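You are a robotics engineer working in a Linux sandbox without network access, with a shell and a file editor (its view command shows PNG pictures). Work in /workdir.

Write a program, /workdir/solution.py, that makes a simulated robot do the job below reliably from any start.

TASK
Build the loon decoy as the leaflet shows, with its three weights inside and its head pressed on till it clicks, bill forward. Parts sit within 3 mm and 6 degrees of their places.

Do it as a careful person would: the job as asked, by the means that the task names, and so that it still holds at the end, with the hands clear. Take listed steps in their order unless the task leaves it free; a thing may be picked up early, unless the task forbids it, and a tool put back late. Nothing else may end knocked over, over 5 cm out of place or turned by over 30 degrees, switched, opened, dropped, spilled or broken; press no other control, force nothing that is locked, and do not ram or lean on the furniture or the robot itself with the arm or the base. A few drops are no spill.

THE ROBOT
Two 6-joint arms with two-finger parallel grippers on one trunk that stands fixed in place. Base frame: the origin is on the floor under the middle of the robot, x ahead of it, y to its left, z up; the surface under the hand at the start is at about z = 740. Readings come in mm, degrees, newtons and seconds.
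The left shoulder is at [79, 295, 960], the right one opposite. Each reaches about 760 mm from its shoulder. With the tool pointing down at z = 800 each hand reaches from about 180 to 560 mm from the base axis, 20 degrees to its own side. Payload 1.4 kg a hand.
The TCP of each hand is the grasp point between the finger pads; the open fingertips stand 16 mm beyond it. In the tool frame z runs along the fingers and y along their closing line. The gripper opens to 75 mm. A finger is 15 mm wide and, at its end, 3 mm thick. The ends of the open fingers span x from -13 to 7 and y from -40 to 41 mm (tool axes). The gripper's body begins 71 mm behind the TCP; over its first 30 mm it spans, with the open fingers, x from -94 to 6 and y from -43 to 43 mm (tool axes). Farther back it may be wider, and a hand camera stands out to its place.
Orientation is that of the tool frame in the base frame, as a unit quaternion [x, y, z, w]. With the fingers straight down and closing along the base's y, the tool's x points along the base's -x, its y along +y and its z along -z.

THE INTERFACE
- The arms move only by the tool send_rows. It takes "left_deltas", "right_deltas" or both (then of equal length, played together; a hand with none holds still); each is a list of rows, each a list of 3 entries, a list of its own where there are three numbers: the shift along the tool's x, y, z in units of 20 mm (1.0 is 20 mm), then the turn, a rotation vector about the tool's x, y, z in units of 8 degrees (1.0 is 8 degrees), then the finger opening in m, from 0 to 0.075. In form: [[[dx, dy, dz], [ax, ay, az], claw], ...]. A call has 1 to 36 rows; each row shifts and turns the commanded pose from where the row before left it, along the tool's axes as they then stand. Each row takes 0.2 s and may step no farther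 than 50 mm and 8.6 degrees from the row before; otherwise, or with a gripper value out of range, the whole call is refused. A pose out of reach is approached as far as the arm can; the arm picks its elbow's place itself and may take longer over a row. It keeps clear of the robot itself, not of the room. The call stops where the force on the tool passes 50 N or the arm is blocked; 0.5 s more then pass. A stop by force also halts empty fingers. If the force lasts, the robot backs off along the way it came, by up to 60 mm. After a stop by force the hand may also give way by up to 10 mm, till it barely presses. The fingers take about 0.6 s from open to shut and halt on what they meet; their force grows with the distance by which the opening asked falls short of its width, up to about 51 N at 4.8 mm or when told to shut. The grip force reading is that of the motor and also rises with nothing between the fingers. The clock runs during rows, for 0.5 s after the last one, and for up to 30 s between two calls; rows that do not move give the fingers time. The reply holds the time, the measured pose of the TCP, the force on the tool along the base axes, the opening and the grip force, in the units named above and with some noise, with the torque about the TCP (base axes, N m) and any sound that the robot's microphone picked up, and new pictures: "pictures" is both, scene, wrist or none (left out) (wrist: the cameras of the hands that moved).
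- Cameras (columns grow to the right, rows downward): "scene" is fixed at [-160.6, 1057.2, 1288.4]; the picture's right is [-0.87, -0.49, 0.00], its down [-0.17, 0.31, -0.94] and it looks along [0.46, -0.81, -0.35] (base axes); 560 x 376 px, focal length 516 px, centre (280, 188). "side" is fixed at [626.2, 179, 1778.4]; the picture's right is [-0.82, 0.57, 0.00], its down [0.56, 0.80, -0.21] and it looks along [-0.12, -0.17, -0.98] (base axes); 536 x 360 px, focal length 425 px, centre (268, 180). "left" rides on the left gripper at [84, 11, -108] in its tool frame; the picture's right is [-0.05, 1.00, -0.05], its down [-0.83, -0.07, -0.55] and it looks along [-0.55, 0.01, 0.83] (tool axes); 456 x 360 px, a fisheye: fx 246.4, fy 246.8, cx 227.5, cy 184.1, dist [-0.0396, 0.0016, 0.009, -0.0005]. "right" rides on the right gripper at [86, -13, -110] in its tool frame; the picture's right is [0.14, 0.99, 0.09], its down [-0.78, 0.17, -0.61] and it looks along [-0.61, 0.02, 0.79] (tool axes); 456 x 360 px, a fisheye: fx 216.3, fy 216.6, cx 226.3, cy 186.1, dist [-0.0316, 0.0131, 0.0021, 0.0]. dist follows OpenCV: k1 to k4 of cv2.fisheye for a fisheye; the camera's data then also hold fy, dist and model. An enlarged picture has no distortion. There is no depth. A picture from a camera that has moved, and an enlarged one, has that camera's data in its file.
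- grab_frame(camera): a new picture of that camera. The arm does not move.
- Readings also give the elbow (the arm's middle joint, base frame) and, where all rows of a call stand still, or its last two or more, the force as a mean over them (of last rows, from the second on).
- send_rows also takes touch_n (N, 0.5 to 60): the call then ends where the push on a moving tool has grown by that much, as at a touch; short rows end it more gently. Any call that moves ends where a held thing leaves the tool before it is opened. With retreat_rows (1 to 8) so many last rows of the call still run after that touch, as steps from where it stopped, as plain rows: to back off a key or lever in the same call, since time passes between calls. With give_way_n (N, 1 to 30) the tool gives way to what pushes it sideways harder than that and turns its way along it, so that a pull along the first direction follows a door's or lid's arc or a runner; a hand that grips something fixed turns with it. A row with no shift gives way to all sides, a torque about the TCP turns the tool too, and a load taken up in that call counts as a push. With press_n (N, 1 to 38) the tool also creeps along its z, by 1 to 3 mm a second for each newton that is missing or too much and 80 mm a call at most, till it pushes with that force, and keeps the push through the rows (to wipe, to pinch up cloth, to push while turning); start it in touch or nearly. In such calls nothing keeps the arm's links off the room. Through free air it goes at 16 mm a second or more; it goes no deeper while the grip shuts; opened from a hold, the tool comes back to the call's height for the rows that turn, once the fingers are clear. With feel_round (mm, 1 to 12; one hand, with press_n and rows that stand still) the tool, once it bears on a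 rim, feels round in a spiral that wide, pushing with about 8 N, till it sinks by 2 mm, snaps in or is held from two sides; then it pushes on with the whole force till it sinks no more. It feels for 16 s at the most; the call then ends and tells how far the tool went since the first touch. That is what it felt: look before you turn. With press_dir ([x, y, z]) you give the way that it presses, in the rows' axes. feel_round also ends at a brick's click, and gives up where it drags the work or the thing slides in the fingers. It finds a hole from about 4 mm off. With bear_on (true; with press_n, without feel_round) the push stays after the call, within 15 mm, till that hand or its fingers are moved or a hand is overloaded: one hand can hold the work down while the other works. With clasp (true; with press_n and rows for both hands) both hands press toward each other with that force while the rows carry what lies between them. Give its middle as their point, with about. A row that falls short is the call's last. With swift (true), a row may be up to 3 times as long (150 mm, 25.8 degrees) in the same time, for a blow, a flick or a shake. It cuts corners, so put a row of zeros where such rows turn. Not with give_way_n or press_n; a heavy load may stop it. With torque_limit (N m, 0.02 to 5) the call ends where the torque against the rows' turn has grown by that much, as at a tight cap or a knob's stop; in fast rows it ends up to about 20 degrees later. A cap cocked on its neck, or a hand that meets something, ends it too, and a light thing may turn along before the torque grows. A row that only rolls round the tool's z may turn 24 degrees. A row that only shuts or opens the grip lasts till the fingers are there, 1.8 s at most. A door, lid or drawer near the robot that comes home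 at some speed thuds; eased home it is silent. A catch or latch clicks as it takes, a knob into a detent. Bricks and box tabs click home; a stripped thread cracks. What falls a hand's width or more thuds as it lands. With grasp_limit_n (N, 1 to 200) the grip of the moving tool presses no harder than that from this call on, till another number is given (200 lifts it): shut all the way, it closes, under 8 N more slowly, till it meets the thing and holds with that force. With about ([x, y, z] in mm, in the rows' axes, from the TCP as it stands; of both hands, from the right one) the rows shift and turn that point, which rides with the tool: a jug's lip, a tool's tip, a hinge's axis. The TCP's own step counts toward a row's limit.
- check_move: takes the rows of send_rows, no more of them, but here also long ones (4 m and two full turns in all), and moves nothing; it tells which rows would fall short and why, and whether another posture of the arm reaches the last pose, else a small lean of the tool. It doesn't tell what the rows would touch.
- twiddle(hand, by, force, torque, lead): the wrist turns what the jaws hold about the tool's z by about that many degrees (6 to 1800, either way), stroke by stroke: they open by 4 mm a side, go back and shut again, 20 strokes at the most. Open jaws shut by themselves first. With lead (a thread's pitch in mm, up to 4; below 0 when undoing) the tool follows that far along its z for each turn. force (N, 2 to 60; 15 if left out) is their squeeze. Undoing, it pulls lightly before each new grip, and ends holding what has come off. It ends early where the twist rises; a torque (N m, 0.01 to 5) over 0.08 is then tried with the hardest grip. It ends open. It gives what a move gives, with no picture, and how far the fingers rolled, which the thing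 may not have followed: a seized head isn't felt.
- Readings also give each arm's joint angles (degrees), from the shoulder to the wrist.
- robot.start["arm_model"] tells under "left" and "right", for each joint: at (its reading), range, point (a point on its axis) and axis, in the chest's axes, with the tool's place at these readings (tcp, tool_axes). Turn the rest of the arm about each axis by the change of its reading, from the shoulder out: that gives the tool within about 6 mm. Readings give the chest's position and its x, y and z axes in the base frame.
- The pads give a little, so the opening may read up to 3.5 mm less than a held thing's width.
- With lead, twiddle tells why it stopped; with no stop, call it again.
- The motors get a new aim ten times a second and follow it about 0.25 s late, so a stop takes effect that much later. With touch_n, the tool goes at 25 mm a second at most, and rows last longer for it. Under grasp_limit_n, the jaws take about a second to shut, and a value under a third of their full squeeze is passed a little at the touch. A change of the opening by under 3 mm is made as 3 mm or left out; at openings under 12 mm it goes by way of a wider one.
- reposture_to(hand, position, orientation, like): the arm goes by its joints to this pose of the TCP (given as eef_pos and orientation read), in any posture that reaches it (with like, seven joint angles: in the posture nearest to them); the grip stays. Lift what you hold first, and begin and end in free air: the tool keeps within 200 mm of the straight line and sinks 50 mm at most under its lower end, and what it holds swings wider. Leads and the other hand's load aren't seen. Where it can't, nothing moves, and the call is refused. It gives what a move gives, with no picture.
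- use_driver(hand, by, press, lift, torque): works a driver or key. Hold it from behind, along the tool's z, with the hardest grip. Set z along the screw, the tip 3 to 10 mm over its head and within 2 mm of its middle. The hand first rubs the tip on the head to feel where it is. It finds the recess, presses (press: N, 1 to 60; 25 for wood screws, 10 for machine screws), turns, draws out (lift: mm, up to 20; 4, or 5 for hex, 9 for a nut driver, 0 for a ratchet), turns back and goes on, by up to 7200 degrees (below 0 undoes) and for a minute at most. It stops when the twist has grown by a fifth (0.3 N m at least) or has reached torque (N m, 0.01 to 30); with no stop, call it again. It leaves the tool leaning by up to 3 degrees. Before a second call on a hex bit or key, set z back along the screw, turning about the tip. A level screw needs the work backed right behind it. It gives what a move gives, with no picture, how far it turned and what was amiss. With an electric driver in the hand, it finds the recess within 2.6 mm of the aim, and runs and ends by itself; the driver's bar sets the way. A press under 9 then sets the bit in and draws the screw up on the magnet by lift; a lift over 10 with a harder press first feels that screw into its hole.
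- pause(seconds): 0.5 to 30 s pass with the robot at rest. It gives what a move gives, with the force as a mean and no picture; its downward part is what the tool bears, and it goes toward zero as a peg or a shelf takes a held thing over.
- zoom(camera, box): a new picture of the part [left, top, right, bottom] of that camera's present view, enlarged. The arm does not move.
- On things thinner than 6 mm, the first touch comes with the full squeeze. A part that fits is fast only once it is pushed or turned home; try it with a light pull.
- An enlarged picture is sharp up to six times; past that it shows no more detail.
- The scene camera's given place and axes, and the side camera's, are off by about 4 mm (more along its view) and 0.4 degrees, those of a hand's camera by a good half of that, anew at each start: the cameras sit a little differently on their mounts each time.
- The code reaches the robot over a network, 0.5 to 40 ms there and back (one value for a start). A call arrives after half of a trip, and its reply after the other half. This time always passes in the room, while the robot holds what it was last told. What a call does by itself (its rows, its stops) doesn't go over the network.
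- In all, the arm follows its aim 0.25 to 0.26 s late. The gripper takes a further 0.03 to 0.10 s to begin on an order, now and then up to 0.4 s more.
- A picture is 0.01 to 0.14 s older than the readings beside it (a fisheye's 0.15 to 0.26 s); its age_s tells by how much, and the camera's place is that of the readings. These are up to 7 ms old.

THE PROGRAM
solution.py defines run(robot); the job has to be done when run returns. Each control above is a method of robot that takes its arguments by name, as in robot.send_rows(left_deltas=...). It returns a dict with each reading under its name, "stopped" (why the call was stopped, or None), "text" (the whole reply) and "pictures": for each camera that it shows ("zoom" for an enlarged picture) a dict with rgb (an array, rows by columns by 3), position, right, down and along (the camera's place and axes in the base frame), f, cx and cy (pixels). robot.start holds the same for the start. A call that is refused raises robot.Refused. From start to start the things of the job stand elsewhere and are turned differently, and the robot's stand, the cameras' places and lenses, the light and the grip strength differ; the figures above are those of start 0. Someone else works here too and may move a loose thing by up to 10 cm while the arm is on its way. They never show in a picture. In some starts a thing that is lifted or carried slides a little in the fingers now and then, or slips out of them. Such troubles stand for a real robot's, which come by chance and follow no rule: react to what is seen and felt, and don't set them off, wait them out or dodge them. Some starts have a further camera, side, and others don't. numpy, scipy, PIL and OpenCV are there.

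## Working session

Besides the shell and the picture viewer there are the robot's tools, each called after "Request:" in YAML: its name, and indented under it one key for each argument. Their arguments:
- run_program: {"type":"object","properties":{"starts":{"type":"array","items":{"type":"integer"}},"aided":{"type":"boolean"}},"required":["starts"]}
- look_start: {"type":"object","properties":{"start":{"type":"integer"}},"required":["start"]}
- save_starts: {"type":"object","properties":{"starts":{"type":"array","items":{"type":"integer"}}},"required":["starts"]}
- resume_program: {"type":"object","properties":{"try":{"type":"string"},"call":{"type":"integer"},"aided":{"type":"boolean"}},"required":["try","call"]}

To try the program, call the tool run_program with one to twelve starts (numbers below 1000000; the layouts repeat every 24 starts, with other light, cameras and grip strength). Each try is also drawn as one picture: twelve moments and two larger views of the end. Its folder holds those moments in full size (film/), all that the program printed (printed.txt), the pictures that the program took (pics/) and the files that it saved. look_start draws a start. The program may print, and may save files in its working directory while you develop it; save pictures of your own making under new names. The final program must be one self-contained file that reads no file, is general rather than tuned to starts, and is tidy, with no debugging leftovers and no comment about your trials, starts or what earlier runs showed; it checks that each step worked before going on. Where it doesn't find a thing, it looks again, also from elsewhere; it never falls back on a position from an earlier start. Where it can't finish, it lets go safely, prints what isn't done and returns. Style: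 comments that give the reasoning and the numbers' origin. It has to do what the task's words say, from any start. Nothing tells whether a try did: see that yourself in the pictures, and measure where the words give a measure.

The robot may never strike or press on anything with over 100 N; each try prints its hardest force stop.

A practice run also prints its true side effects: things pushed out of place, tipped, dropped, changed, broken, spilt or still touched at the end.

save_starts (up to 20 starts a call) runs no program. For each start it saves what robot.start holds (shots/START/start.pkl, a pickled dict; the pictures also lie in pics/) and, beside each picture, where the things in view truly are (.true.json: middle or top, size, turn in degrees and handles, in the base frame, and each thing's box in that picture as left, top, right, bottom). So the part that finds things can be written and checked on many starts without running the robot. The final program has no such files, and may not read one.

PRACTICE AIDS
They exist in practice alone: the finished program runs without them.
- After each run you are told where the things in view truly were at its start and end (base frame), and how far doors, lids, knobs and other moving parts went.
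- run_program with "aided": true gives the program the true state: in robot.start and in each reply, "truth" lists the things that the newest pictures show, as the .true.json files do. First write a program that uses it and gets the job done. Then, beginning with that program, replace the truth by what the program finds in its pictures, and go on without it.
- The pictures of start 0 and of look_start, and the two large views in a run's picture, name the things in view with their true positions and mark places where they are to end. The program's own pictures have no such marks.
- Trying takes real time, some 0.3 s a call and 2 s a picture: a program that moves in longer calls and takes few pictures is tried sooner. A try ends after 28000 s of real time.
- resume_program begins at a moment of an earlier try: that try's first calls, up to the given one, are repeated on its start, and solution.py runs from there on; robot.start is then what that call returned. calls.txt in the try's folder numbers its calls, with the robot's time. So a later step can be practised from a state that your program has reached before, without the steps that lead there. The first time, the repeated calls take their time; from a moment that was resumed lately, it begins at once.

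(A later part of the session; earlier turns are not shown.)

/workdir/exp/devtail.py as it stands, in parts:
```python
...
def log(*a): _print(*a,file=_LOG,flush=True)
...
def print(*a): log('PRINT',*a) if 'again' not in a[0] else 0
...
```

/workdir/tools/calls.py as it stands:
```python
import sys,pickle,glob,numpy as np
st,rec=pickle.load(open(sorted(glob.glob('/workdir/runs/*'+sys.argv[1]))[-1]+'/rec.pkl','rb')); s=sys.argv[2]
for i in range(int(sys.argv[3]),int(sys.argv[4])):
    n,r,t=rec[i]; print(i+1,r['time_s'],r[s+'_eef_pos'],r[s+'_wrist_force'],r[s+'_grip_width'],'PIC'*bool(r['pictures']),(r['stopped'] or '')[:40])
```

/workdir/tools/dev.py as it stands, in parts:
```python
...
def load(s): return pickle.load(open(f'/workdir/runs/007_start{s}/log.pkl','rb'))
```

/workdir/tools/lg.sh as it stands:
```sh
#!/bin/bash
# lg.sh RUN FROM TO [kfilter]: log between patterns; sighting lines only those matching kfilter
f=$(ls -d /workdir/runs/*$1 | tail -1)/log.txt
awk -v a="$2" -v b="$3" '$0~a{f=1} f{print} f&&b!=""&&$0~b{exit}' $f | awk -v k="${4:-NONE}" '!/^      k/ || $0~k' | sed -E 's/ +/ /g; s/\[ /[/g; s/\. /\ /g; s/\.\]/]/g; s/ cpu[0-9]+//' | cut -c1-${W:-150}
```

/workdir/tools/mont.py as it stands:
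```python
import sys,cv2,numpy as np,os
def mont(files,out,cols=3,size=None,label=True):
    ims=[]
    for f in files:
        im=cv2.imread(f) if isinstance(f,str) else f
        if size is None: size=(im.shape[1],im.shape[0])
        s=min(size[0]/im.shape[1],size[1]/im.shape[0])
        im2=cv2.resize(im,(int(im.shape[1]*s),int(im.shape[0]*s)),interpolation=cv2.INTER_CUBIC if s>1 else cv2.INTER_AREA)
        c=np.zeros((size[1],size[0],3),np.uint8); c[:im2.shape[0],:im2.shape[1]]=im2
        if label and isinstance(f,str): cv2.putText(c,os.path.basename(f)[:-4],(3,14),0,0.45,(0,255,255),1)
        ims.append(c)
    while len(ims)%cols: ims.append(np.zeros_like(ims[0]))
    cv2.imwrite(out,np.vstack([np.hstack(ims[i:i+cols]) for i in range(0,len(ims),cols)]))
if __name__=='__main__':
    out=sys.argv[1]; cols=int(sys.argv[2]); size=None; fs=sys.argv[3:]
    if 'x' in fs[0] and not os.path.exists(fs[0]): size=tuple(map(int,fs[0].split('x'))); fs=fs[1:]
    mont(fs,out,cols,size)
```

```bash
cd /workdir && cat > tools/sum.py <<'E'
# one line per run: per part P pick, D set down, S shove, T tow, B put back, I insert (+ or - for each descent), L look over, ! setback
import sys,glob,re
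for d in sorted(sum((glob.glob('/workdir/runs/'+a+'*') for a in sys.argv[1:]),[])):
    o=d.split('/')[-1].replace('_start','/'); ins=False; cur=None; why=[]
    for l in open(d+'/log.txt'):
        w=l.split()
        if not w: continue
        if w[0]=='ADVANCE':
            ins=False
            if not cur: cur=w[1]; o+=' '+cur[:2]+':'
        elif w[0]=='SEATED': cur=None
        elif w[0] in('pick','set_down','shove','tow','put_back','insert') or (w[0]=='look_over' and cur): o+=dict(pi='P',se='D',sh='S',to='T',pu='B',lo='L').get(w[0][:2],'I'); ins=w[0]=='insert'
        elif w[0]=='reach' and ins: o+='+' if w[1]=='True' else '-'
        elif w[0] in('SETBACK','STUCK','CRASH','INJECT'): o+='!' if w[0]!='INJECT' else '#'; why.append(re.sub(r' cpu\d+|SETBACK |the |out of |fingers','',l.strip())[:60])
        elif w[0]=='JUDGE': o+=' | '+' '.join(w[1:]).replace('[] n9 worst ','').replace(' snap True done 9','')
        elif w[0]=='TRUTH': o+=' | hy'+(re.findall(r'head \[.*?\] (\S+)',l)+[''])[0].strip(';')
    print(o); why and print('     ','; '.join(why))
E
python3 tools/sum.py 017 019 022; W=110 tools/lg.sh 019_start0 "ADVANCE weight" "SEATED" "weight" | head -40
```

```text
017/1 wi:PDPI+ wi:PI+ we:PI+ we:P!PI+ we:LPI+ ta:PI+ ba:PI+ co:PI+ he:PDPI- | hy0/2
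      weight isn't where it was [c201]
017/2 wi:PDPI+ wi:PI!LP!LPI+ we:PI+ we:PI-+ we:PI+ ta:SP!LPDPI+ ba:PI+ co:PI+ he:PDP!LPDP!LPI+ | hy0/1
      wing- slipped  [c120]; wing- slipped  [c135]; tail isn't where it was [c295]; head slipped  [c487]; head isn't where it was [c522]
017/20 wi:P!LPI+ wi:PI+ we:PI+ we:PI+ we:PI+ ta:PI+ ba:PDPI+ co:PI+ he:TPDPDP!LPDPDP!LPDP!LPDPI+ | hy-1/0
      wing+ isn't where it was [c53]; head isn't where it was [c430]; head isn't where it was [c479]; head isn't where it was [c508]
017/4 wi:TPDPI+ wi:PDPI+ we:PI+ we:PI+ we:PI+ ta:P!LPI+ ba:PI+ co:PI+ he:PDP!LPDPI+ | hy0/1
       met something on their way to tail [c296]; head isn't where it was [c448]
019/0 wi:PI+ wi:PI+ we:PI----B!LP!PI+ we:PI-+ we:PI+ ta:PI+ ba:PI+ co:PI+ he:PDPDPI- | hy0/0 | OK 1.4
      weight isn't properly in  [c236]; weight lies otherwise than planned for [c247]
022/10 wi:PI+ wi:PI+ we:PI+ we:PI+ we:PI+ ta:PI+ ba:PI+ co:PI+ he:PDPDPDP!LPDPDP!PI- | hy0/1 | OK 1.4
      head isn't where it was [c438]; head lies otherwise than planned for [c493]
022/12 wi:SLPDPI+ wi:PI+ we:PI+ we:PI+ we:PI+ ta:SLPI+ ba:PI+ co:PI+ he:PDPDPI-! | hy3/1 | OK 1.7 snap True done 8
      CRASH Traceback (most recent call last):
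022/3 wi:PI+ wi:PI+ we:P!LPI+ we:PI+ we:LP!LSLLPBLLPBLPDPI+ ta:SLPDPI+ ba:PI+ co:PI+ he:PDPDPI+ | hy0/1 | OK 2.1
      weight slipped  [c130]; weight slipped  [c230]
022/5 wi:PDPI+ wi:PI+ we:PI!LPDPI+ we:PI+ we:P!LPI+ ta:SLPI+ ba:PI-B!LPI-+ co:PI+ he:PDPI!LPDPI+ | hy3/1 | OK 2.5
      weight slipped  [c159]; weight isn't where it was [c267]; back isn't properly in  [c458]; head slipped  [c598]
022/6 wi:PDPI+ wi:P!LPI+ we:PI+ we:PI+ we:PI+ ta:PI+ ba:PI---+-+ co:PI+ he:PDPI- | hy-1/1 | OK 1.4
      wing- isn't where it was [c113]
022/7 wi:SLPDPI+ wi:PI+ we:PI+ we:P!LPI-+ we:LPDPI+ ta:PI+ ba:TSLPI+ co:PI+ he:PDPDPI- | hy0/1 | OK 2.4
      weight slipped  [c244]
ADVANCE weight [c118]
 pick right [661 -59 741] yaw -148 tilt 0 | tool [655 -63 770] yaw 32 tilt 40 roll 0 pad [0 0 21.5] slack 23 [
 k38 weight mm0 sup 0.79 sh 1.00 sur 0.6 [-0.4 -0.4 0.3] [0.1 -0.1 -0.1]
 k39 weight mm0 sup 0.81 sh 1.00 sur 3.4 [0.5 -2.9 -1 ] [-0.1 -0.2 -0.1]
 reach True [-0.1 0.2 -1.3] F [4.2, 1.3, -0.3]
 k40 weight mm0 sup 1.00 sh 0.61 sur 1.5 [0.5 -0 3.2] [-0.1 -0.3 0.1]
 width 21.0
 insert tool [480 60 801] yaw 11 tilt 39 slack 68 [c134]
 k41 weight mm0 sup 0.76 sh 0.64 sur 1.2 [-1.7 -0.3 -0 ] [0.6 -1.2 -0.1]
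 k41 weight mm20 sup 0.79 sh 0.64 sur 1.2 [-1.7 -0.3 -0 ] [0.6 -1.2 -0.1]
 k41 weight mm20L sup 0.90 sh 0.68 sur 0.5 [-3.2 -0.3 -0.3] [-0.1 4 0.1]
 k42 weight mm0 sup 0.87 sh 0.33 sur 1.1 [-0.5 0.1 1 ] [0.5 -2.8 0 ]
 k43 weight mm0 sup 0.90 sh 0.22 sur 0.2 [-0 0.1 0 ] [-0.3 0.2 -0 ]
 k44 weight mm0 sup 0.82 sh 0.24 sur 0.3 [-0 -0 0.3] [-0.1 0.6 -0.1]
 reach False [5.7 2.4 7.3] in hull [-37.4 6.9 40.3] F [-1.3, 0.7, 7.1]
 k45 weight mm0 sup 1.00 sh 0.24 sur 0.4 [-0.1 0.2 0 ] [-0.4 0.1 0.1]
 k46 weight mm0 sup 0.80 sh 0.33 sur 0.3 [0.8 -0 -0.1] [-0.1 0.5 0.2]
 reach False [5.3 4.7 5.8] in hull [-39.9 7 38.8] F [1.5, 0.8, 9.7]
 k47 weight mm0 sup 1.00 sh 0.24 sur 0.2 [-0 0 0.1] [-0.1 -0.4 0 ]
 k48 weight mm0 sup 0.79 sh 0.32 sur 0.3 [0.7 0.1 -0.1] [-0.1 0.6 0.2]
 k49 weight mm0 sup 0.80 sh 0.23 sur 0.3 [0 -0.1 0.1] [-0.1 0.4 -0.1]
 reach False [5.6 2.2 6.5] in hull [-35.4 6.6 39.5] F [-4.3, -2.7, 9.9]
 k50 weight mm0 sup 1.00 sh 0.23 sur 0.2 [-0 0.1 0 ] [-0 0.2 0 ]
 k51 weight mm0 sup 0.83 sh 0.30 sur 0.3 [0.5 0.1 -0 ] [-0.2 1 0.2]
 reach False [5.3 4 6.1] in hull [-40.3 6.8 39.1] F [-4.2, -3.2, 11.1]
 k52 weight mm0 sup 0.00 sh 0.23 sur 0.4 [-0.1 0.2 -0 ] [-0.3 0.3 0.1]
 k52 weight mm20 sup 0.00 sh 0.23 sur 0.4 [-0.1 0.2 -0 ] [-0.2 0.3 0.1]
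 k52 weight mm20L sup 1.00 sh 0.22 sur 0.4 [-2.3 0.4 0.3] [-0.4 1.6 0.1]
 k53 weight mm0 sup 0.00 sh 0.25 sur 1.1 [5 0 0.2] [0.5 -2.2 0 ]
 k53 weight mm20 sup 0.00 sh 0.25 sur 1.3 [12.2 0.8 -0.4] [-0.6 3.3 0.1]
 k53 weight mm20L sup 0.75 sh 0.52 sur 1.1 [2.7 -0.8 0.5] [1 -13.7 0.1]
 k54 weight mm0 sup 0.67 sh 0.37 sur 1.0 [-4.2 -0.4 0.1] [0.8 -3.8 -3.7]
 k54 weight mm8 sup 0.56 sh 0.48 sur 3.3 [2.2 -0.5 0.6] [-0.6 -14.2 -1.9]
 k54 weight mm8L sup 0.58 sh 0.55 sur 1.2 [-3.1 -1 1 ] [-0.1 -14 0.6]
 k55 weight mm0 sup 0.67 sh 0.26 sur 0.5 [-0 0 0.4] [0 -0.2 -0.1]
 k55 weight mm20 sup 0.36 sh 0.24 sur 0.3 [-0 0 0.2] [0 -0.1 0 ]
 k55 weight mm20L sup 1.00 sh 0.32 sur 1.2 [4.7 -0.9 -2.8] [1 10 0.3]
 k56 weight mm0 sup 0.00 sh 0.23 sur 0.1 [0.1 0 0.1] [-0.2 -0.1 0 ]
 k56 weight mm20 sup 0.00 sh 0.24 sur 0.4 [-0 0.1 0.2] [-0.5 0.6 0.2]
 k56 weight mm20L sup 0.36 sh 0.23 sur 0.9 [4.3 0.6 1.5] [-1.4 12.3 0.1]
```

```bash
cd /workdir; python3 tools/mont.py v/a.png 3 560x440 runs/019_start0/k0{40,41,42,44,45,46}.jpg; python3 tools/calls.py 019_start0 right 152 166; python3 - <<'E'
import pickle,numpy as np
st,rec=pickle.load(open('runs/019_start0/rec.pkl','rb'))
for i in range(152,166):
    n,r,t=rec[i]
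    print(i+1,[(x['centre'],x['tilt']) for x in t or [] if 'weight' in x['name'] and x['centre'][2]>765 or 'hull' in x['name']])
E
```

```text
153 205.2 [478.8, 69.1, 819.5] [2.6, 2.4, -0.9] 20.9  
154 206.0 [478.3, 68.8, 818.5] [1.1, 1.4, 0.5] 20.9 PIC 
155 206.8 [478.7, 67.2, 817.2] [1.3, 0.8, 0.5] 20.9  
156 207.5 [478.7, 67.2, 817.2] [0.2, 0.3, 0.2] 20.9 PIC 
157 208.4 [478.0, 66.0, 814.0] [1.2, 2.0, -0.1] 20.9  
158 209.2 [479.7, 66.9, 815.7] [1.7, 3.2, -2.0] 20.9  
159 209.9 [479.5, 66.7, 815.7] [0.7, 1.8, -2.7] 20.9  
160 210.7 [479.5, 66.7, 815.5] [2.1, 1.7, -1.9] 20.9  
161 211.4 [479.6, 66.6, 817.1] [0.4, 1.1, -2.7] 20.9  
162 212.6 [482.8, 68.9, 813.2] [-2.2, -1.5, 2.2] 20.9  
163 213.5 [484.8, 69.0, 812.0] [-1.3, 0.7, 7.1] 20.9  
164 214.2 [473.6, 63.6, 815.2] [-1.6, -0.9, -0.5] 20.9  
165 215.0 [473.2, 63.1, 815.6] [-0.4, -0.8, -1.4] 20.9 PIC 
166 215.8 [477.2, 65.9, 822.1] [-0.8, -1.2, -0.9] 20.9  
153 [([494.0, 25.0, 779.0], 0), ([490.0, 63.0, 799.0], 1)]
154 [([494.0, 25.0, 779.0], 0), ([490.0, 62.0, 799.0], 1)]
155 [([494.0, 25.0, 779.0], 0), ([490.0, 62.0, 797.0], 1)]
156 [([494.0, 25.0, 779.0], 0), ([490.0, 62.0, 797.0], 1)]
157 [([494.0, 25.0, 779.0], 0), ([489.0, 61.0, 793.0], 2)]
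158 [([494.0, 25.0, 779.0], 0), ([490.0, 61.0, 795.0], 2)]
159 [([494.0, 25.0, 779.0], 0), ([490.0, 61.0, 795.0], 2)]
160 [([494.0, 25.0, 779.0], 0), ([490.0, 61.0, 795.0], 2)]
161 [([494.0, 25.0, 779.0], 0), ([491.0, 61.0, 796.0], 2)]
162 [([494.0, 25.0, 779.0], 0), ([495.0, 63.0, 794.0], 3)]
163 [([494.0, 25.0, 779.0], 0), ([497.0, 64.0, 794.0], 4)]
164 [([494.0, 25.0, 779.0], 0), ([485.0, 57.0, 795.0], 1)]
165 [([494.0, 25.0, 779.0], 0), ([485.0, 56.0, 795.0], 1)]
166 [([494.0, 25.0, 779.0], 0), ([488.0, 60.0, 801.0], 1)]
```

View /workdir/v/a.png

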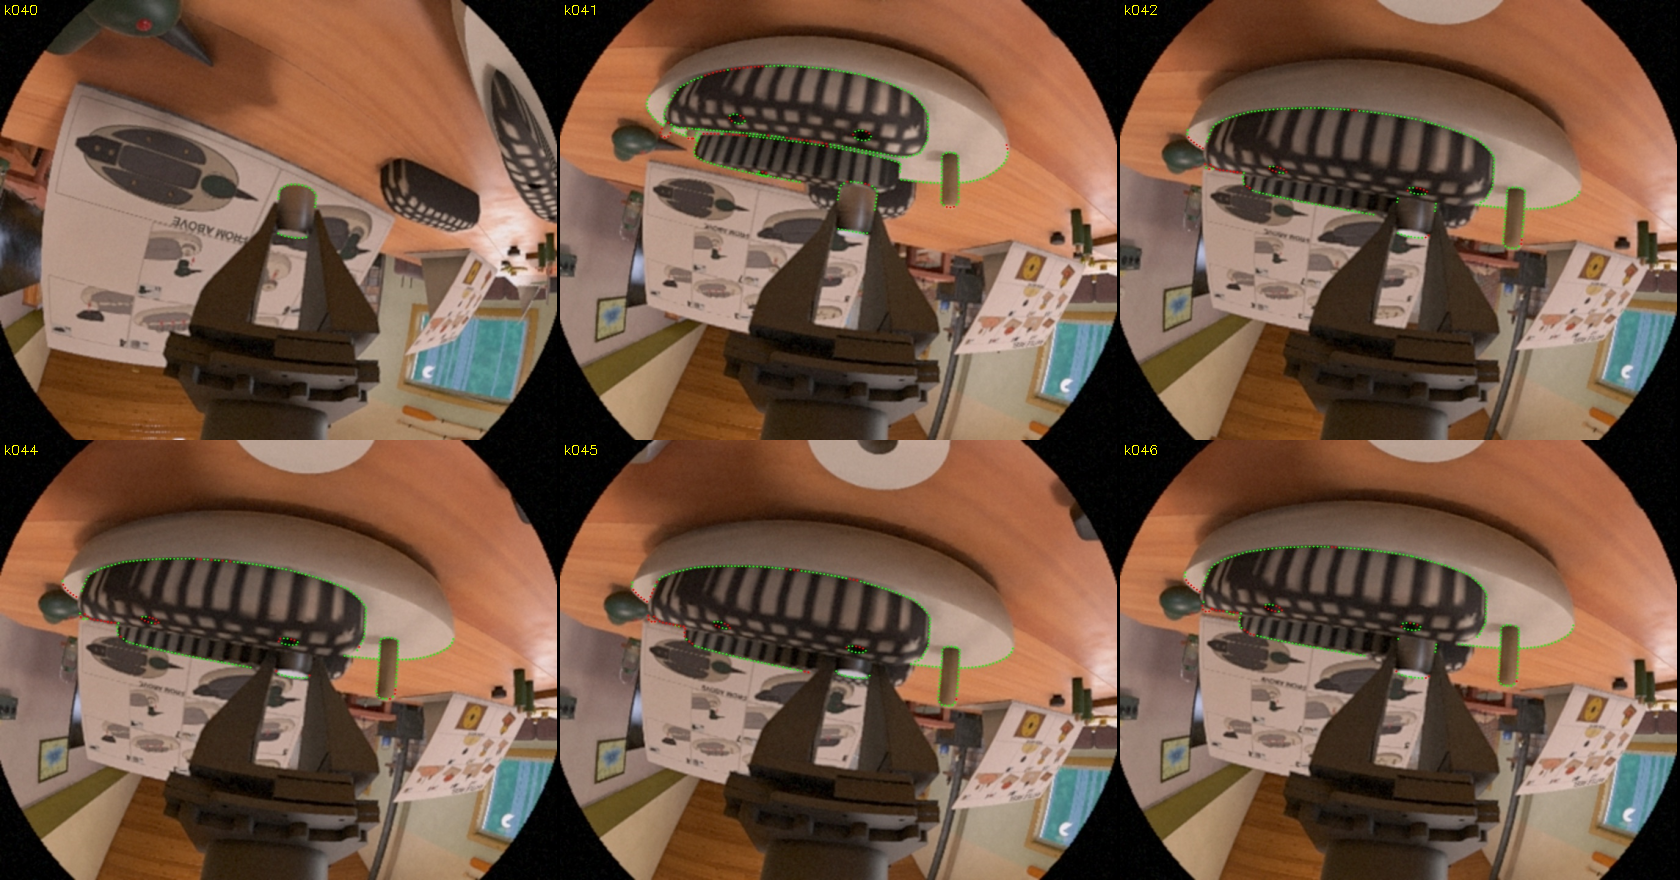

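```bash
cd /workdir && wc -l src/*.py && cat src/55_kit.py src/70_plan.py
```

```text
  101 src/10_geom.py
  201 src/20_shapes.py
  237 src/30_vision.py
   55 src/40_chain.py
  158 src/50_arm.py
   76 src/55_kit.py
  274 src/60_world.py
  286 src/70_plan.py
  404 src/80_job.py
    8 src/90_run.py
 1800 total
# ---------------------------------------------------------------------------
# The kit: how each part may lie, where it belongs and how it can be held.
# ---------------------------------------------------------------------------
DOWN = turn(Y, 180)  # the tool pointing down, with its camera toward -x
PAD = shift([0, 0, 10])  # the middle of the pads' ends in the tool's frame
ROUND = 15  # the period that stands for a round part with two equal ends


def lying(shape, up):
    """The pose of a shape that lies on the origin with this direction of its own up."""
    up = unit(up)
    T = turn(unit(np.cross(up, Z) + 1e-9 * X), degrees_between(up, Z))
    points = apply(T, shape.points)
    low, high = points.min(0), points.max(0)
    return shift(-np.r_[(low + high)[:2] / 2, low[2]]) @ T


def pinches(xs, zs, yaws=(0, 180), tilts=range(-25, 56, 5), frame=np.eye(4)):
    """Tool poses in a part's frame with the pads at (x, 0, z) of frame, and how awkward each is.

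    A tilt lowers the camera's side. A grasp is best deep and in the middle.
    """
    x, z, yaw, tilt = np.array(list(itertools.product(xs, zs, yaws, tilts)), float).T
    tools = inv(frame) @ shift(np.c_[x, 0 * x, z]) @ turn(Z, yaw) @ turn(Y, -tilt) @ DOWN @ inv(PAD)
    return list(zip(tools, 0.2 * np.abs(x - x.mean()) + 2 * (z - z.min())))


class Kind:
    """A kind of part.

    ups lists its directions that may be up when it lies free, the usual one first; it looks the
    same after a turn by period degrees. It is width mm thick where it is held, and meets its peg
    or well entry mm above its seat. When it has fallen over, it is held at these xs from its
    middle, this deep under its top.
    """

    def __init__(self, name, ups, period, width=0, entry=0, grasps=(), xs=(), depths=()):
        self.name, self.shape = name, SHAPES[name]
        self.rests = [lying(self.shape, up) for up in ups]
        self.period, self.width, self.entry = period, width, entry
        for up, depth in zip(ups[1:], depths):
            rest = lying(self.shape, np.round(up))
            top = apply(rest, self.shape.points)[:, 2].max()
            grasps = grasps + pinches(rest[0, 0] * np.array(xs), [top - depth], frame=rest)
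        self.grasps, self.awkward = (np.array([grasp[i] for grasp in grasps]) for i in (0, 1))
        self.dark = self.shape.solids[0].tone in (DARK, CHECKED)
        self.alike = turn(Z, np.arange(0, 360, period))
        if period == ROUND:
            over = shift(2 * self.shape.centre) @ turn(X, 180)
            self.alike = np.concatenate([self.alike, over @ self.alike])


HULL = Kind("hull", [Z], 360)
WINGS = [Kind(name, [Z, side * Y, -Z - 0.22 * side * Y, -side * Y], 360, 32, 18,
              pinches((-40, -25, -10, 5), (9.5, 12.5)), (-30, -12, 6), (14, 10, 12))
         for name, side in (("wing+", 1), ("wing-", -1))]
WEIGHT = Kind("weight", [Z, X], ROUND, 22, WELL_DEPTH,
              pinches([0], (18, 21.5), [0], range(-60, 66, 5)))
TAIL = Kind("tail", [Z, Y, -Y, [-0.06, 0, -1], X], 360, 38.7, 18,
            pinches((-22, -12, -2), (10, 13, 16)), [-13], (14, 14, 11, 40))
BACK = Kind("back", [Z, Y, -Z], 180, 41.4, 25,
            pinches((-30, -15, 0, 15, 30), (30, 32.5), [0]), (-19, 19), (19, 18))
COLLAR = Kind("collar", [Z, X], ROUND, 44, 36, pinches([0], (9.5, 12.5), [0], range(-60, 66, 5)))
HEAD = Kind("head", [[0.215, 0.976, 0.035], [0.215, -0.976, 0.035], Z], 360, 38, 20,
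            pinches([0], [16]) + pinches([0], [11], (78, 68, -68, -78), range(-110, -34, 5))
            + pinches([0], [11], (-102, 102), range(85, 136, 5)))
# Four dowels of another kit stand on end near the wings. The least touch would topple them.
DOWEL = Kind("dowel", [Z], ROUND)

# The leaflet's steps after the hull, with each part's seat in the hull's frame.
STEPS = ([(WINGS[0], (14.6, 39.1, DECK)), (WINGS[1], (14.6, -39.1, DECK))]
         + [(WEIGHT, (x, 0, DECK - WELL_DEPTH)) for x in WELLS]
         + [(TAIL, (110.6, 0, DECK)), (BACK, (2, 0, DECK)), (COLLAR, (NECK, 0, DECK)),
            (HEAD, (NECK, 0, DECK + 16))])


# ---------------------------------------------------------------------------
# Planning: which hand takes a part how, and where it is set down to be taken anew.
# Costs are in points; about one point stands for a lean of the tool by three degrees.
# ---------------------------------------------------------------------------
HOVER = 65  # the hand looks at a thing from this far above its place


def placed(poses, points):
    return points @ np.swapaxes(poses[..., :3, :3], -1, -2) + poses[..., None, :3, 3]


def under_chin(kind, T, tools):
    """Whether a finger would be under the chin of a standing head, with no way in from above."""
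    return (kind is HEAD and T[2, 2] > 0.8) & (np.abs(tools[..., :3, 1] @ T[:3, 0]) > 0.5)


class Room:
    """The things to keep clear of. Each reaches down to the table, as the hand comes from above."""

    def __init__(self, world, things, towed=np.eye(4)):
        self.floor, self.clutter = world.table.pose[2, 3], world.clutter
        poses = [towed @ thing.pose if thing is world.decoy else thing.pose for thing in things]
        tops = [apply(T, s.points) for T, thing in zip(poses, things) for s in thing.shape.solids]
        self.solids = [Solid(np.vstack([top, top * [1, 1, 0] + (self.floor - 50) * Z]), DARK)
                       for top in tops + [STAND.points]]

    def clearance(self, points, limit=20.0):
        flat = points.reshape(-1, 3)
        out = np.full(len(flat), limit)
        for solid in self.solids:
            near = np.flatnonzero(flat[:, 2] < solid.points[:, 2].max() + limit)
            for axis, values in enumerate(solid.points.T[:2]):
                near = near[(flat[near, axis] > values.min() - limit)
                            & (flat[near, axis] < values.max() + limit)]
            for some in np.array_split(near, len(near) // 5000 + 1):
                out[some] = np.minimum(out[some], solid.distance(flat[some]))
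        return out.reshape(points.shape[:-1])

    def intrusion(self, points):
        """How deep points may be in the clutter: pins of 60 mm, or a leaflet that leans back."""
        cells = np.moveaxis((points - GRID[0, 0])[..., :2] / CELL, -1, 0)
        inside = ndimage.map_coordinates(self.clutter, cells, order=1, mode="nearest") + 6
        height = np.clip(1.4 * inside, 70, 200)
        return np.clip(np.minimum(inside, self.floor + height - points[..., 2]), 0, 40)

    def rate(self, arm, tools, opening):
        """The cost of working with the tool in each of these poses; inf where it can't."""
        cost = np.full(tools.shape[:-2], np.inf)
        able = tools[..., 2, 2] < -0.5
        slack = np.minimum(arm.solve(tools[able])[1], arm.solve(shift(HOVER * Z) @ tools[able])[1])
        able[able] = slack > 5
        tools, slack, hand = tools[able], slack[slack > 5], hand_points(opening)
        points = placed(tools, hand)
        margin = 0.06 * np.maximum(norm(hand) - 35, 0)  # a tool 3 degrees off moves far points more
        room = (self.clearance(points) - margin).min(-1)
        above = (points[..., 2] - margin).min(-1) - self.floor
        lean = degrees_between(tools[:, :3, 2], -Z)
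        cost[able] = np.where(
            (room > 0.5) & (above > 2),
            0.3 * lean + 0.1 * np.maximum(lean - 28, 0) ** 2 + 1.5 * np.maximum(15 - slack, 0)
            + np.maximum(7 - room, 0) ** 2 + 3 * self.intrusion(points).max(-1)
            + (100 * np.abs(tools[:, 2, 1]) if opening else 0), np.inf)
        return cost

    def best_tools(self, arm, poses, grasps, departures, opening):
        """For each grasp, the least cost and its tool pose over a part's equivalent poses.

        A departure is (yaw, roll, pitch, lift, cost): the tool is turned about its pads and lifted.
        """
        exact, tools = poses[:, None] @ grasps, []
        pad, across = (exact @ PAD)[..., :3, 3], exact[..., :3, 1].reshape(-1, 3)
        for yaw, roll, pitch, lift, _ in departures:
            R = rot(np.radians(yaw) * Z) @ rot(np.radians(roll * np.cross(across, Z) + pitch * across))
            tools.append(pose(R.reshape(pad.shape + (3,)) @ exact[..., :3, :3], pad + lift * Z))
        tools = np.concatenate(tools) @ inv(PAD)
        extra = np.repeat([departure[-1] for departure in departures], len(poses))
        cost = self.rate(arm, tools, opening) + extra[:, None]
        return cost.min(0), tools[cost.argmin(0), np.arange(len(grasps))]


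# Fingers that shut a little askew pull a loose part straight. A part that is let go leaning a
# little rocks upright, and one that is on its pegs or in its well drops the last few mm.
EXACT = [(0, 0, 0, 0, 0)]
ASKEW = [(yaw, roll, 0, 0.5 * abs(roll), 2.5 * abs(yaw) + abs(roll))
         for yaw in (0, -10, 10) for roll in (0, -7, 7)]
LEANING = [(0, 0, pitch, 0.35 * abs(pitch), 2 * abs(pitch)) for pitch in (0, -5, 5)]
TIPPING = EXACT + [(0, roll, 0, 16, 20) for roll in (-33, 33)]
EARLY = [(0, 0, 0, lift, 3 * lift) for lift in (0, 3, 6)]
SET_DOWN = 45  # the cost of setting a part down and taking it anew
HOPELESS = 200  # the cost of leaving a part where no hand can take it


class Plan:
    """The cheapest way of one part to its seat, as things lie now or after towing the decoy."""

    def __init__(self, world, part, seat, towed=np.eye(4)):
        self.world, self.part, self.kind = world, part, part.kind
        self.room = Room(world, world.known(part), towed)
        self.seat = towed @ world.decoy.pose @ seat
        # The bill juts out beyond the hull, so it may meet the robot's stand.
        self.blocked = STAND.solids[0].distance(apply(self.seat, part.shape.points)).min() < 5
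        grasps, self.awkward = self.kind.grasps, self.kind.awkward
        # For each arm and grasp, the cost from holding the part so to having it seated.
        self.onward = np.array([self.seating(arm, grasps)[0] for arm in world.arms]) + self.awkward
        self.stops, self.overturned = None, part.pose[2, 2] < -0.5

    def taking(self, arm, T, departures=EXACT):
        cost, tools = self.room.best_tools(arm, T @ self.kind.alike, self.kind.grasps, departures,
                                           self.kind.width + 14)
        return np.where(under_chin(self.kind, T, tools), np.inf, cost), tools

    def seating(self, arm, grasps):
        cost, tools = self.room.best_tools(arm, self.seat @ self.kind.alike, grasps,
                                           EXACT if self.kind is HEAD else EARLY, self.kind.width + 6)
        return cost + (np.inf if self.blocked else 0), tools

    def leaving(self, arm, T, grasps):
        departures = TIPPING
        if self.kind in (WEIGHT, COLLAR, HEAD):
            departures = LEANING if T[2, 2] > 0.9 else EXACT
        return self.room.best_tools(arm, T @ self.kind.alike, grasps, departures,
                                    self.kind.width + 14)

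    def free_poses(self):
        """Poses on bare table, near the middles of the two arms' ranges and of their overlap."""
        places = GRID[18:90:6, 50:255:6].reshape(-1, 3) + self.room.floor * Z
        rests = self.kind.rests[:None if self.kind is HEAD or self.overturned else 1]
        for rest, yaw in itertools.product(rests, range(0, self.kind.period, 30)):
            points = apply(rest, self.part.shape.points)
            low, high = points.min(0), points.max(0)
            ground = box(np.linspace(low[0], high[0], 9), np.linspace(low[1], high[1], 4), [5])
            poses = shift(places) @ turn(Z, yaw)
            points = placed(poses, ground)
            cost = (20 * (35 - self.room.clearance(points, 35.0).min(-1))
                    + 200 * self.room.intrusion(points).max(-1))
            for middle in ((330, 0), (380, 220), (380, -220), (330, -400)):
                best = np.argmin(cost + norm(places[:, :2] - middle))
                if cost[best] < 400:
                    yield poses[best] @ rest

    def add_stops(self):
        """Lets the part be set down on its way, up to three times."""
        arms, grasps = self.world.arms, self.kind.grasps
        self.stops = list(self.free_poses())
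        take = np.array([[self.taking(arm, T)[0] for arm in arms] for T in self.stops])
        leave = np.array([[self.leaving(arm, T, grasps)[0] for arm in arms] for T in self.stops])
        for _ in range(3 if self.stops else 0):
            self.from_stop = SET_DOWN + (take + self.onward).min((1, 2))
            by_stop = (leave + self.from_stop[:, None, None]).min(0) + self.awkward
            self.onward = np.minimum(self.onward, by_stop)

    def pick(self):
        """The arm, the grasp and the tool's pose to take the part with; None if there is none."""
        departures = EXACT if self.kind in (WEIGHT, COLLAR) else ASKEW
        costs, tools = zip(*(self.taking(arm, self.part.pose, departures) for arm in self.world.arms))
        if np.isinf(costs).all():
            return None
        for tried in self.part.tried:  # it still lies here, so the likes of that grasp didn't work
            costs += 15 * np.maximum(1 - norm((tools - tried)[..., :3, :] / [1, 1, 1, 40]).max(-1), 0)
        if np.min(costs + self.onward) > np.min(costs) + np.min(self.onward) + SET_DOWN + 10:
            self.add_stops()
        total = costs + self.onward
        a, g = np.unravel_index(total.argmin(), total.shape)
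        if np.isinf(total[a, g]):
            return None
        self.cost = total[a, g]
        return self.world.arms[a], self.kind.grasps[g], tools[a][g]

    def place(self, arm):
        """For the part as the arm holds it: whether it goes to its seat, and the tool's pose."""
        grasp = inv(self.part.local)[None]
        (cost,), (tool,) = self.seating(arm, grasp)
        ways = [(cost, True, tool)]
        if cost > np.min(self.onward) + SET_DOWN + 30:
            if self.stops is None:
                self.add_stops()
            for T, rest_of_way in zip(self.stops, self.from_stop):
                (cost,), (tool,) = self.leaving(arm, T, grasp)
                ways.append((cost + min(rest_of_way, 1000), False, tool))
        cost, seated, tool = min(ways, key=lambda way: way[0])
        return seated, tool if np.isfinite(cost) else None

    def slides(self):
        """Ways to shove the part along the table: (contact, direction, length, pose after)."""
        T, shape = self.part.pose, self.part.shape
        points = apply(T, shape.points)
        ground = points * [1, 1, 0] + (self.room.floor + 11) * Z
        body = Solid(np.vstack([ground - 9 * Z, ground + 9 * Z]), DARK)
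        for way in circle(1, 0, n=18):
            side = np.cross(Z, way)
            levers = (ground - body.centre) @ side
            for lever in np.linspace(levers.min(), levers.max(), 7)[1:-1]:
                behind = body.centre + lever * side - 200 * way
                contact = behind + way * body.entry(behind, way[None], 0)
                face = body.planes[np.argmax(body.planes @ np.r_[contact, 1]), :3]
                moved = np.eye(4)
                for length in range(5, 76 if dot(face, way) < -0.92 else 0, 5):
                    # The part trails the finger as friction lets it: it turns as if its weight
                    # lay on a ring of half its radius.
                    finger = apply(moved, contact)
                    arm_ = finger - apply(moved, body.centre)
                    swing = np.cross(arm_, 5 * way) / (dot(arm_, arm_) + shape.radius ** 2 / 4)
                    moved = nudged(np.eye(4), np.r_[5 * way, swing], finger) @ moved
                    now = apply(moved, ground[::3])
                    if (self.room.clearance(now).min() < 0 or self.room.intrusion(now).max()
                            > self.room.intrusion(ground[::3]).max() + 2):
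                        break
                    if length % 15 == 0:
                        yield contact, way, length, moved @ T

    def shove(self):
        """The cheapest shove toward where a hand can take the part; None if there is none.

        Gives its cost, the arm, the tool's first and last pose, and the part's pose after it.
        """
        arms, shape, slides = self.world.arms, self.part.shape, list(self.slides())
        pads = (self.kind.alike[:, None] @ self.kind.grasps).reshape(-1, 4, 4)

        def outlook(T):
            """The part may end 10 mm off, so it had better be well in range and in the open."""
            tools = T @ pads
            tools = tools[tools[:, 2, 2] < max(-0.85, tools[:, 2, 2].min() + 0.1)]
            return (2 * max(30 - max(arm.solve(tools)[1].max() for arm in arms), 0)
                    + 4 * (28 - self.room.clearance(apply(T, shape.points), 28.0).min()))

        slides.sort(key=lambda slide_: outlook(slide_[3]) + 0.2 * slide_[2])
        yaw, lean, roll = np.array(list(itertools.product(
            range(-90, 91, 15), range(0, 56, 9), range(-90, 91, 45))), float).T
        attitudes = turn(Z, yaw) @ turn(Y, -lean) @ turn(Z, roll) @ DOWN @ inv(PAD)
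        whole, run_ups, ways = Room(self.world, self.world.known()), np.array([[15], [25], [35]]), []
        for contact, way, length, T in slides:
            after = outlook(T) + min(min(self.taking(arm, T)[0].min() for arm in arms), HOPELESS)
            first = shift(contact - run_ups * way + 2 * Z)[:, None] @ attitudes
            last = shift(contact + (length - 7) * way + 2 * Z) @ attitudes
            for arm in arms:
                cost = (whole.rate(arm, first, 0) + self.room.rate(arm, last, 0)) / 2 + run_ups
                if np.isfinite(cost.min()):
                    ways.append((cost.min() + after + 0.2 * length, arm,
                                 first.reshape(-1, 4, 4)[cost.argmin()], way, length, T))
            if len(ways) > 20:
                break
        if not ways:
            return None
        cost, arm, first, way, length, T = min(ways, key=lambda choice: choice[0])
        swept = placed(shift(np.outer(np.arange(40), way)) @ first, hand_points(0))
        run_up = np.maximum(Room(self.world, [self.part]).clearance(swept).min(-1), 0).argmin()
        return cost, arm, first, shift((run_up + length) * way) @ first, T


def plan_tow(world, part, seat, gap):
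    """How to tow the decoy by its neck peg so that the seat is easier to get at, and the part has
    gap mm of room beside it. Gives the arm with its tool's first and last pose, or None.
    """
    decoy, room, rest = world.decoy, Room(world, world.known()), Room(world, world.known(world.decoy))
    peg = decoy.pose @ shift([NECK, 0, DECK])
    firsts = peg @ np.array([tool for tool, _ in pinches([0], [27], range(0, 360, 15))])
    taking, beside = [room.rate(arm, firsts, 34) for arm in world.arms], Room(world, [part])
    outline, middle, ways = apply(decoy.pose, decoy.shape.solids[0].points), decoy.pose[:3, 3], []

    def towed(step):
        return nudged(np.eye(4), step, middle)

    def crowding(points):
        return (3 * (gap - beside.clearance(points, float(gap)).min())
                + 30 - rest.clearance(points, 30.0).min())

    now = Plan(world, part, seat).onward.min() + crowding(outline)
    for length in (0, 35, 70, 105, 140):
        for way, angle in itertools.product(circle(length, 0, n=12 if length else 1), (0, -0.5, 0.5)):
            step = np.r_[way, 0, 0, angle]
            swept = placed(np.array([towed(share * step) for share in np.linspace(0, 1, 9)]), outline)
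            free, intrusion = rest.clearance(swept).min(-1), rest.intrusion(swept).max(-1)
            if free.min() >= min(free[0] - 1, 5) and intrusion.max() < intrusion[0] + 2:
                after = Plan(world, part, seat, towed(step))
                then = after.onward.min() + crowding(swept[-1])
                for arm, cost in zip(world.arms, taking):
                    cost = (cost + after.room.rate(arm, towed(step) @ firsts, 34)) / 2
                    first = firsts[cost.argmin()]
                    if then < now - 25 and np.isfinite(cost.min()):
                        ways.append((cost.min() + then + 0.1 * length + 10 * abs(angle),
                                     arm, first, towed(step) @ first))
        if ways and min(way[0] for way in ways) < 35:
            break
    return min(ways, key=lambda way: way[0])[1:] if ways else None
```

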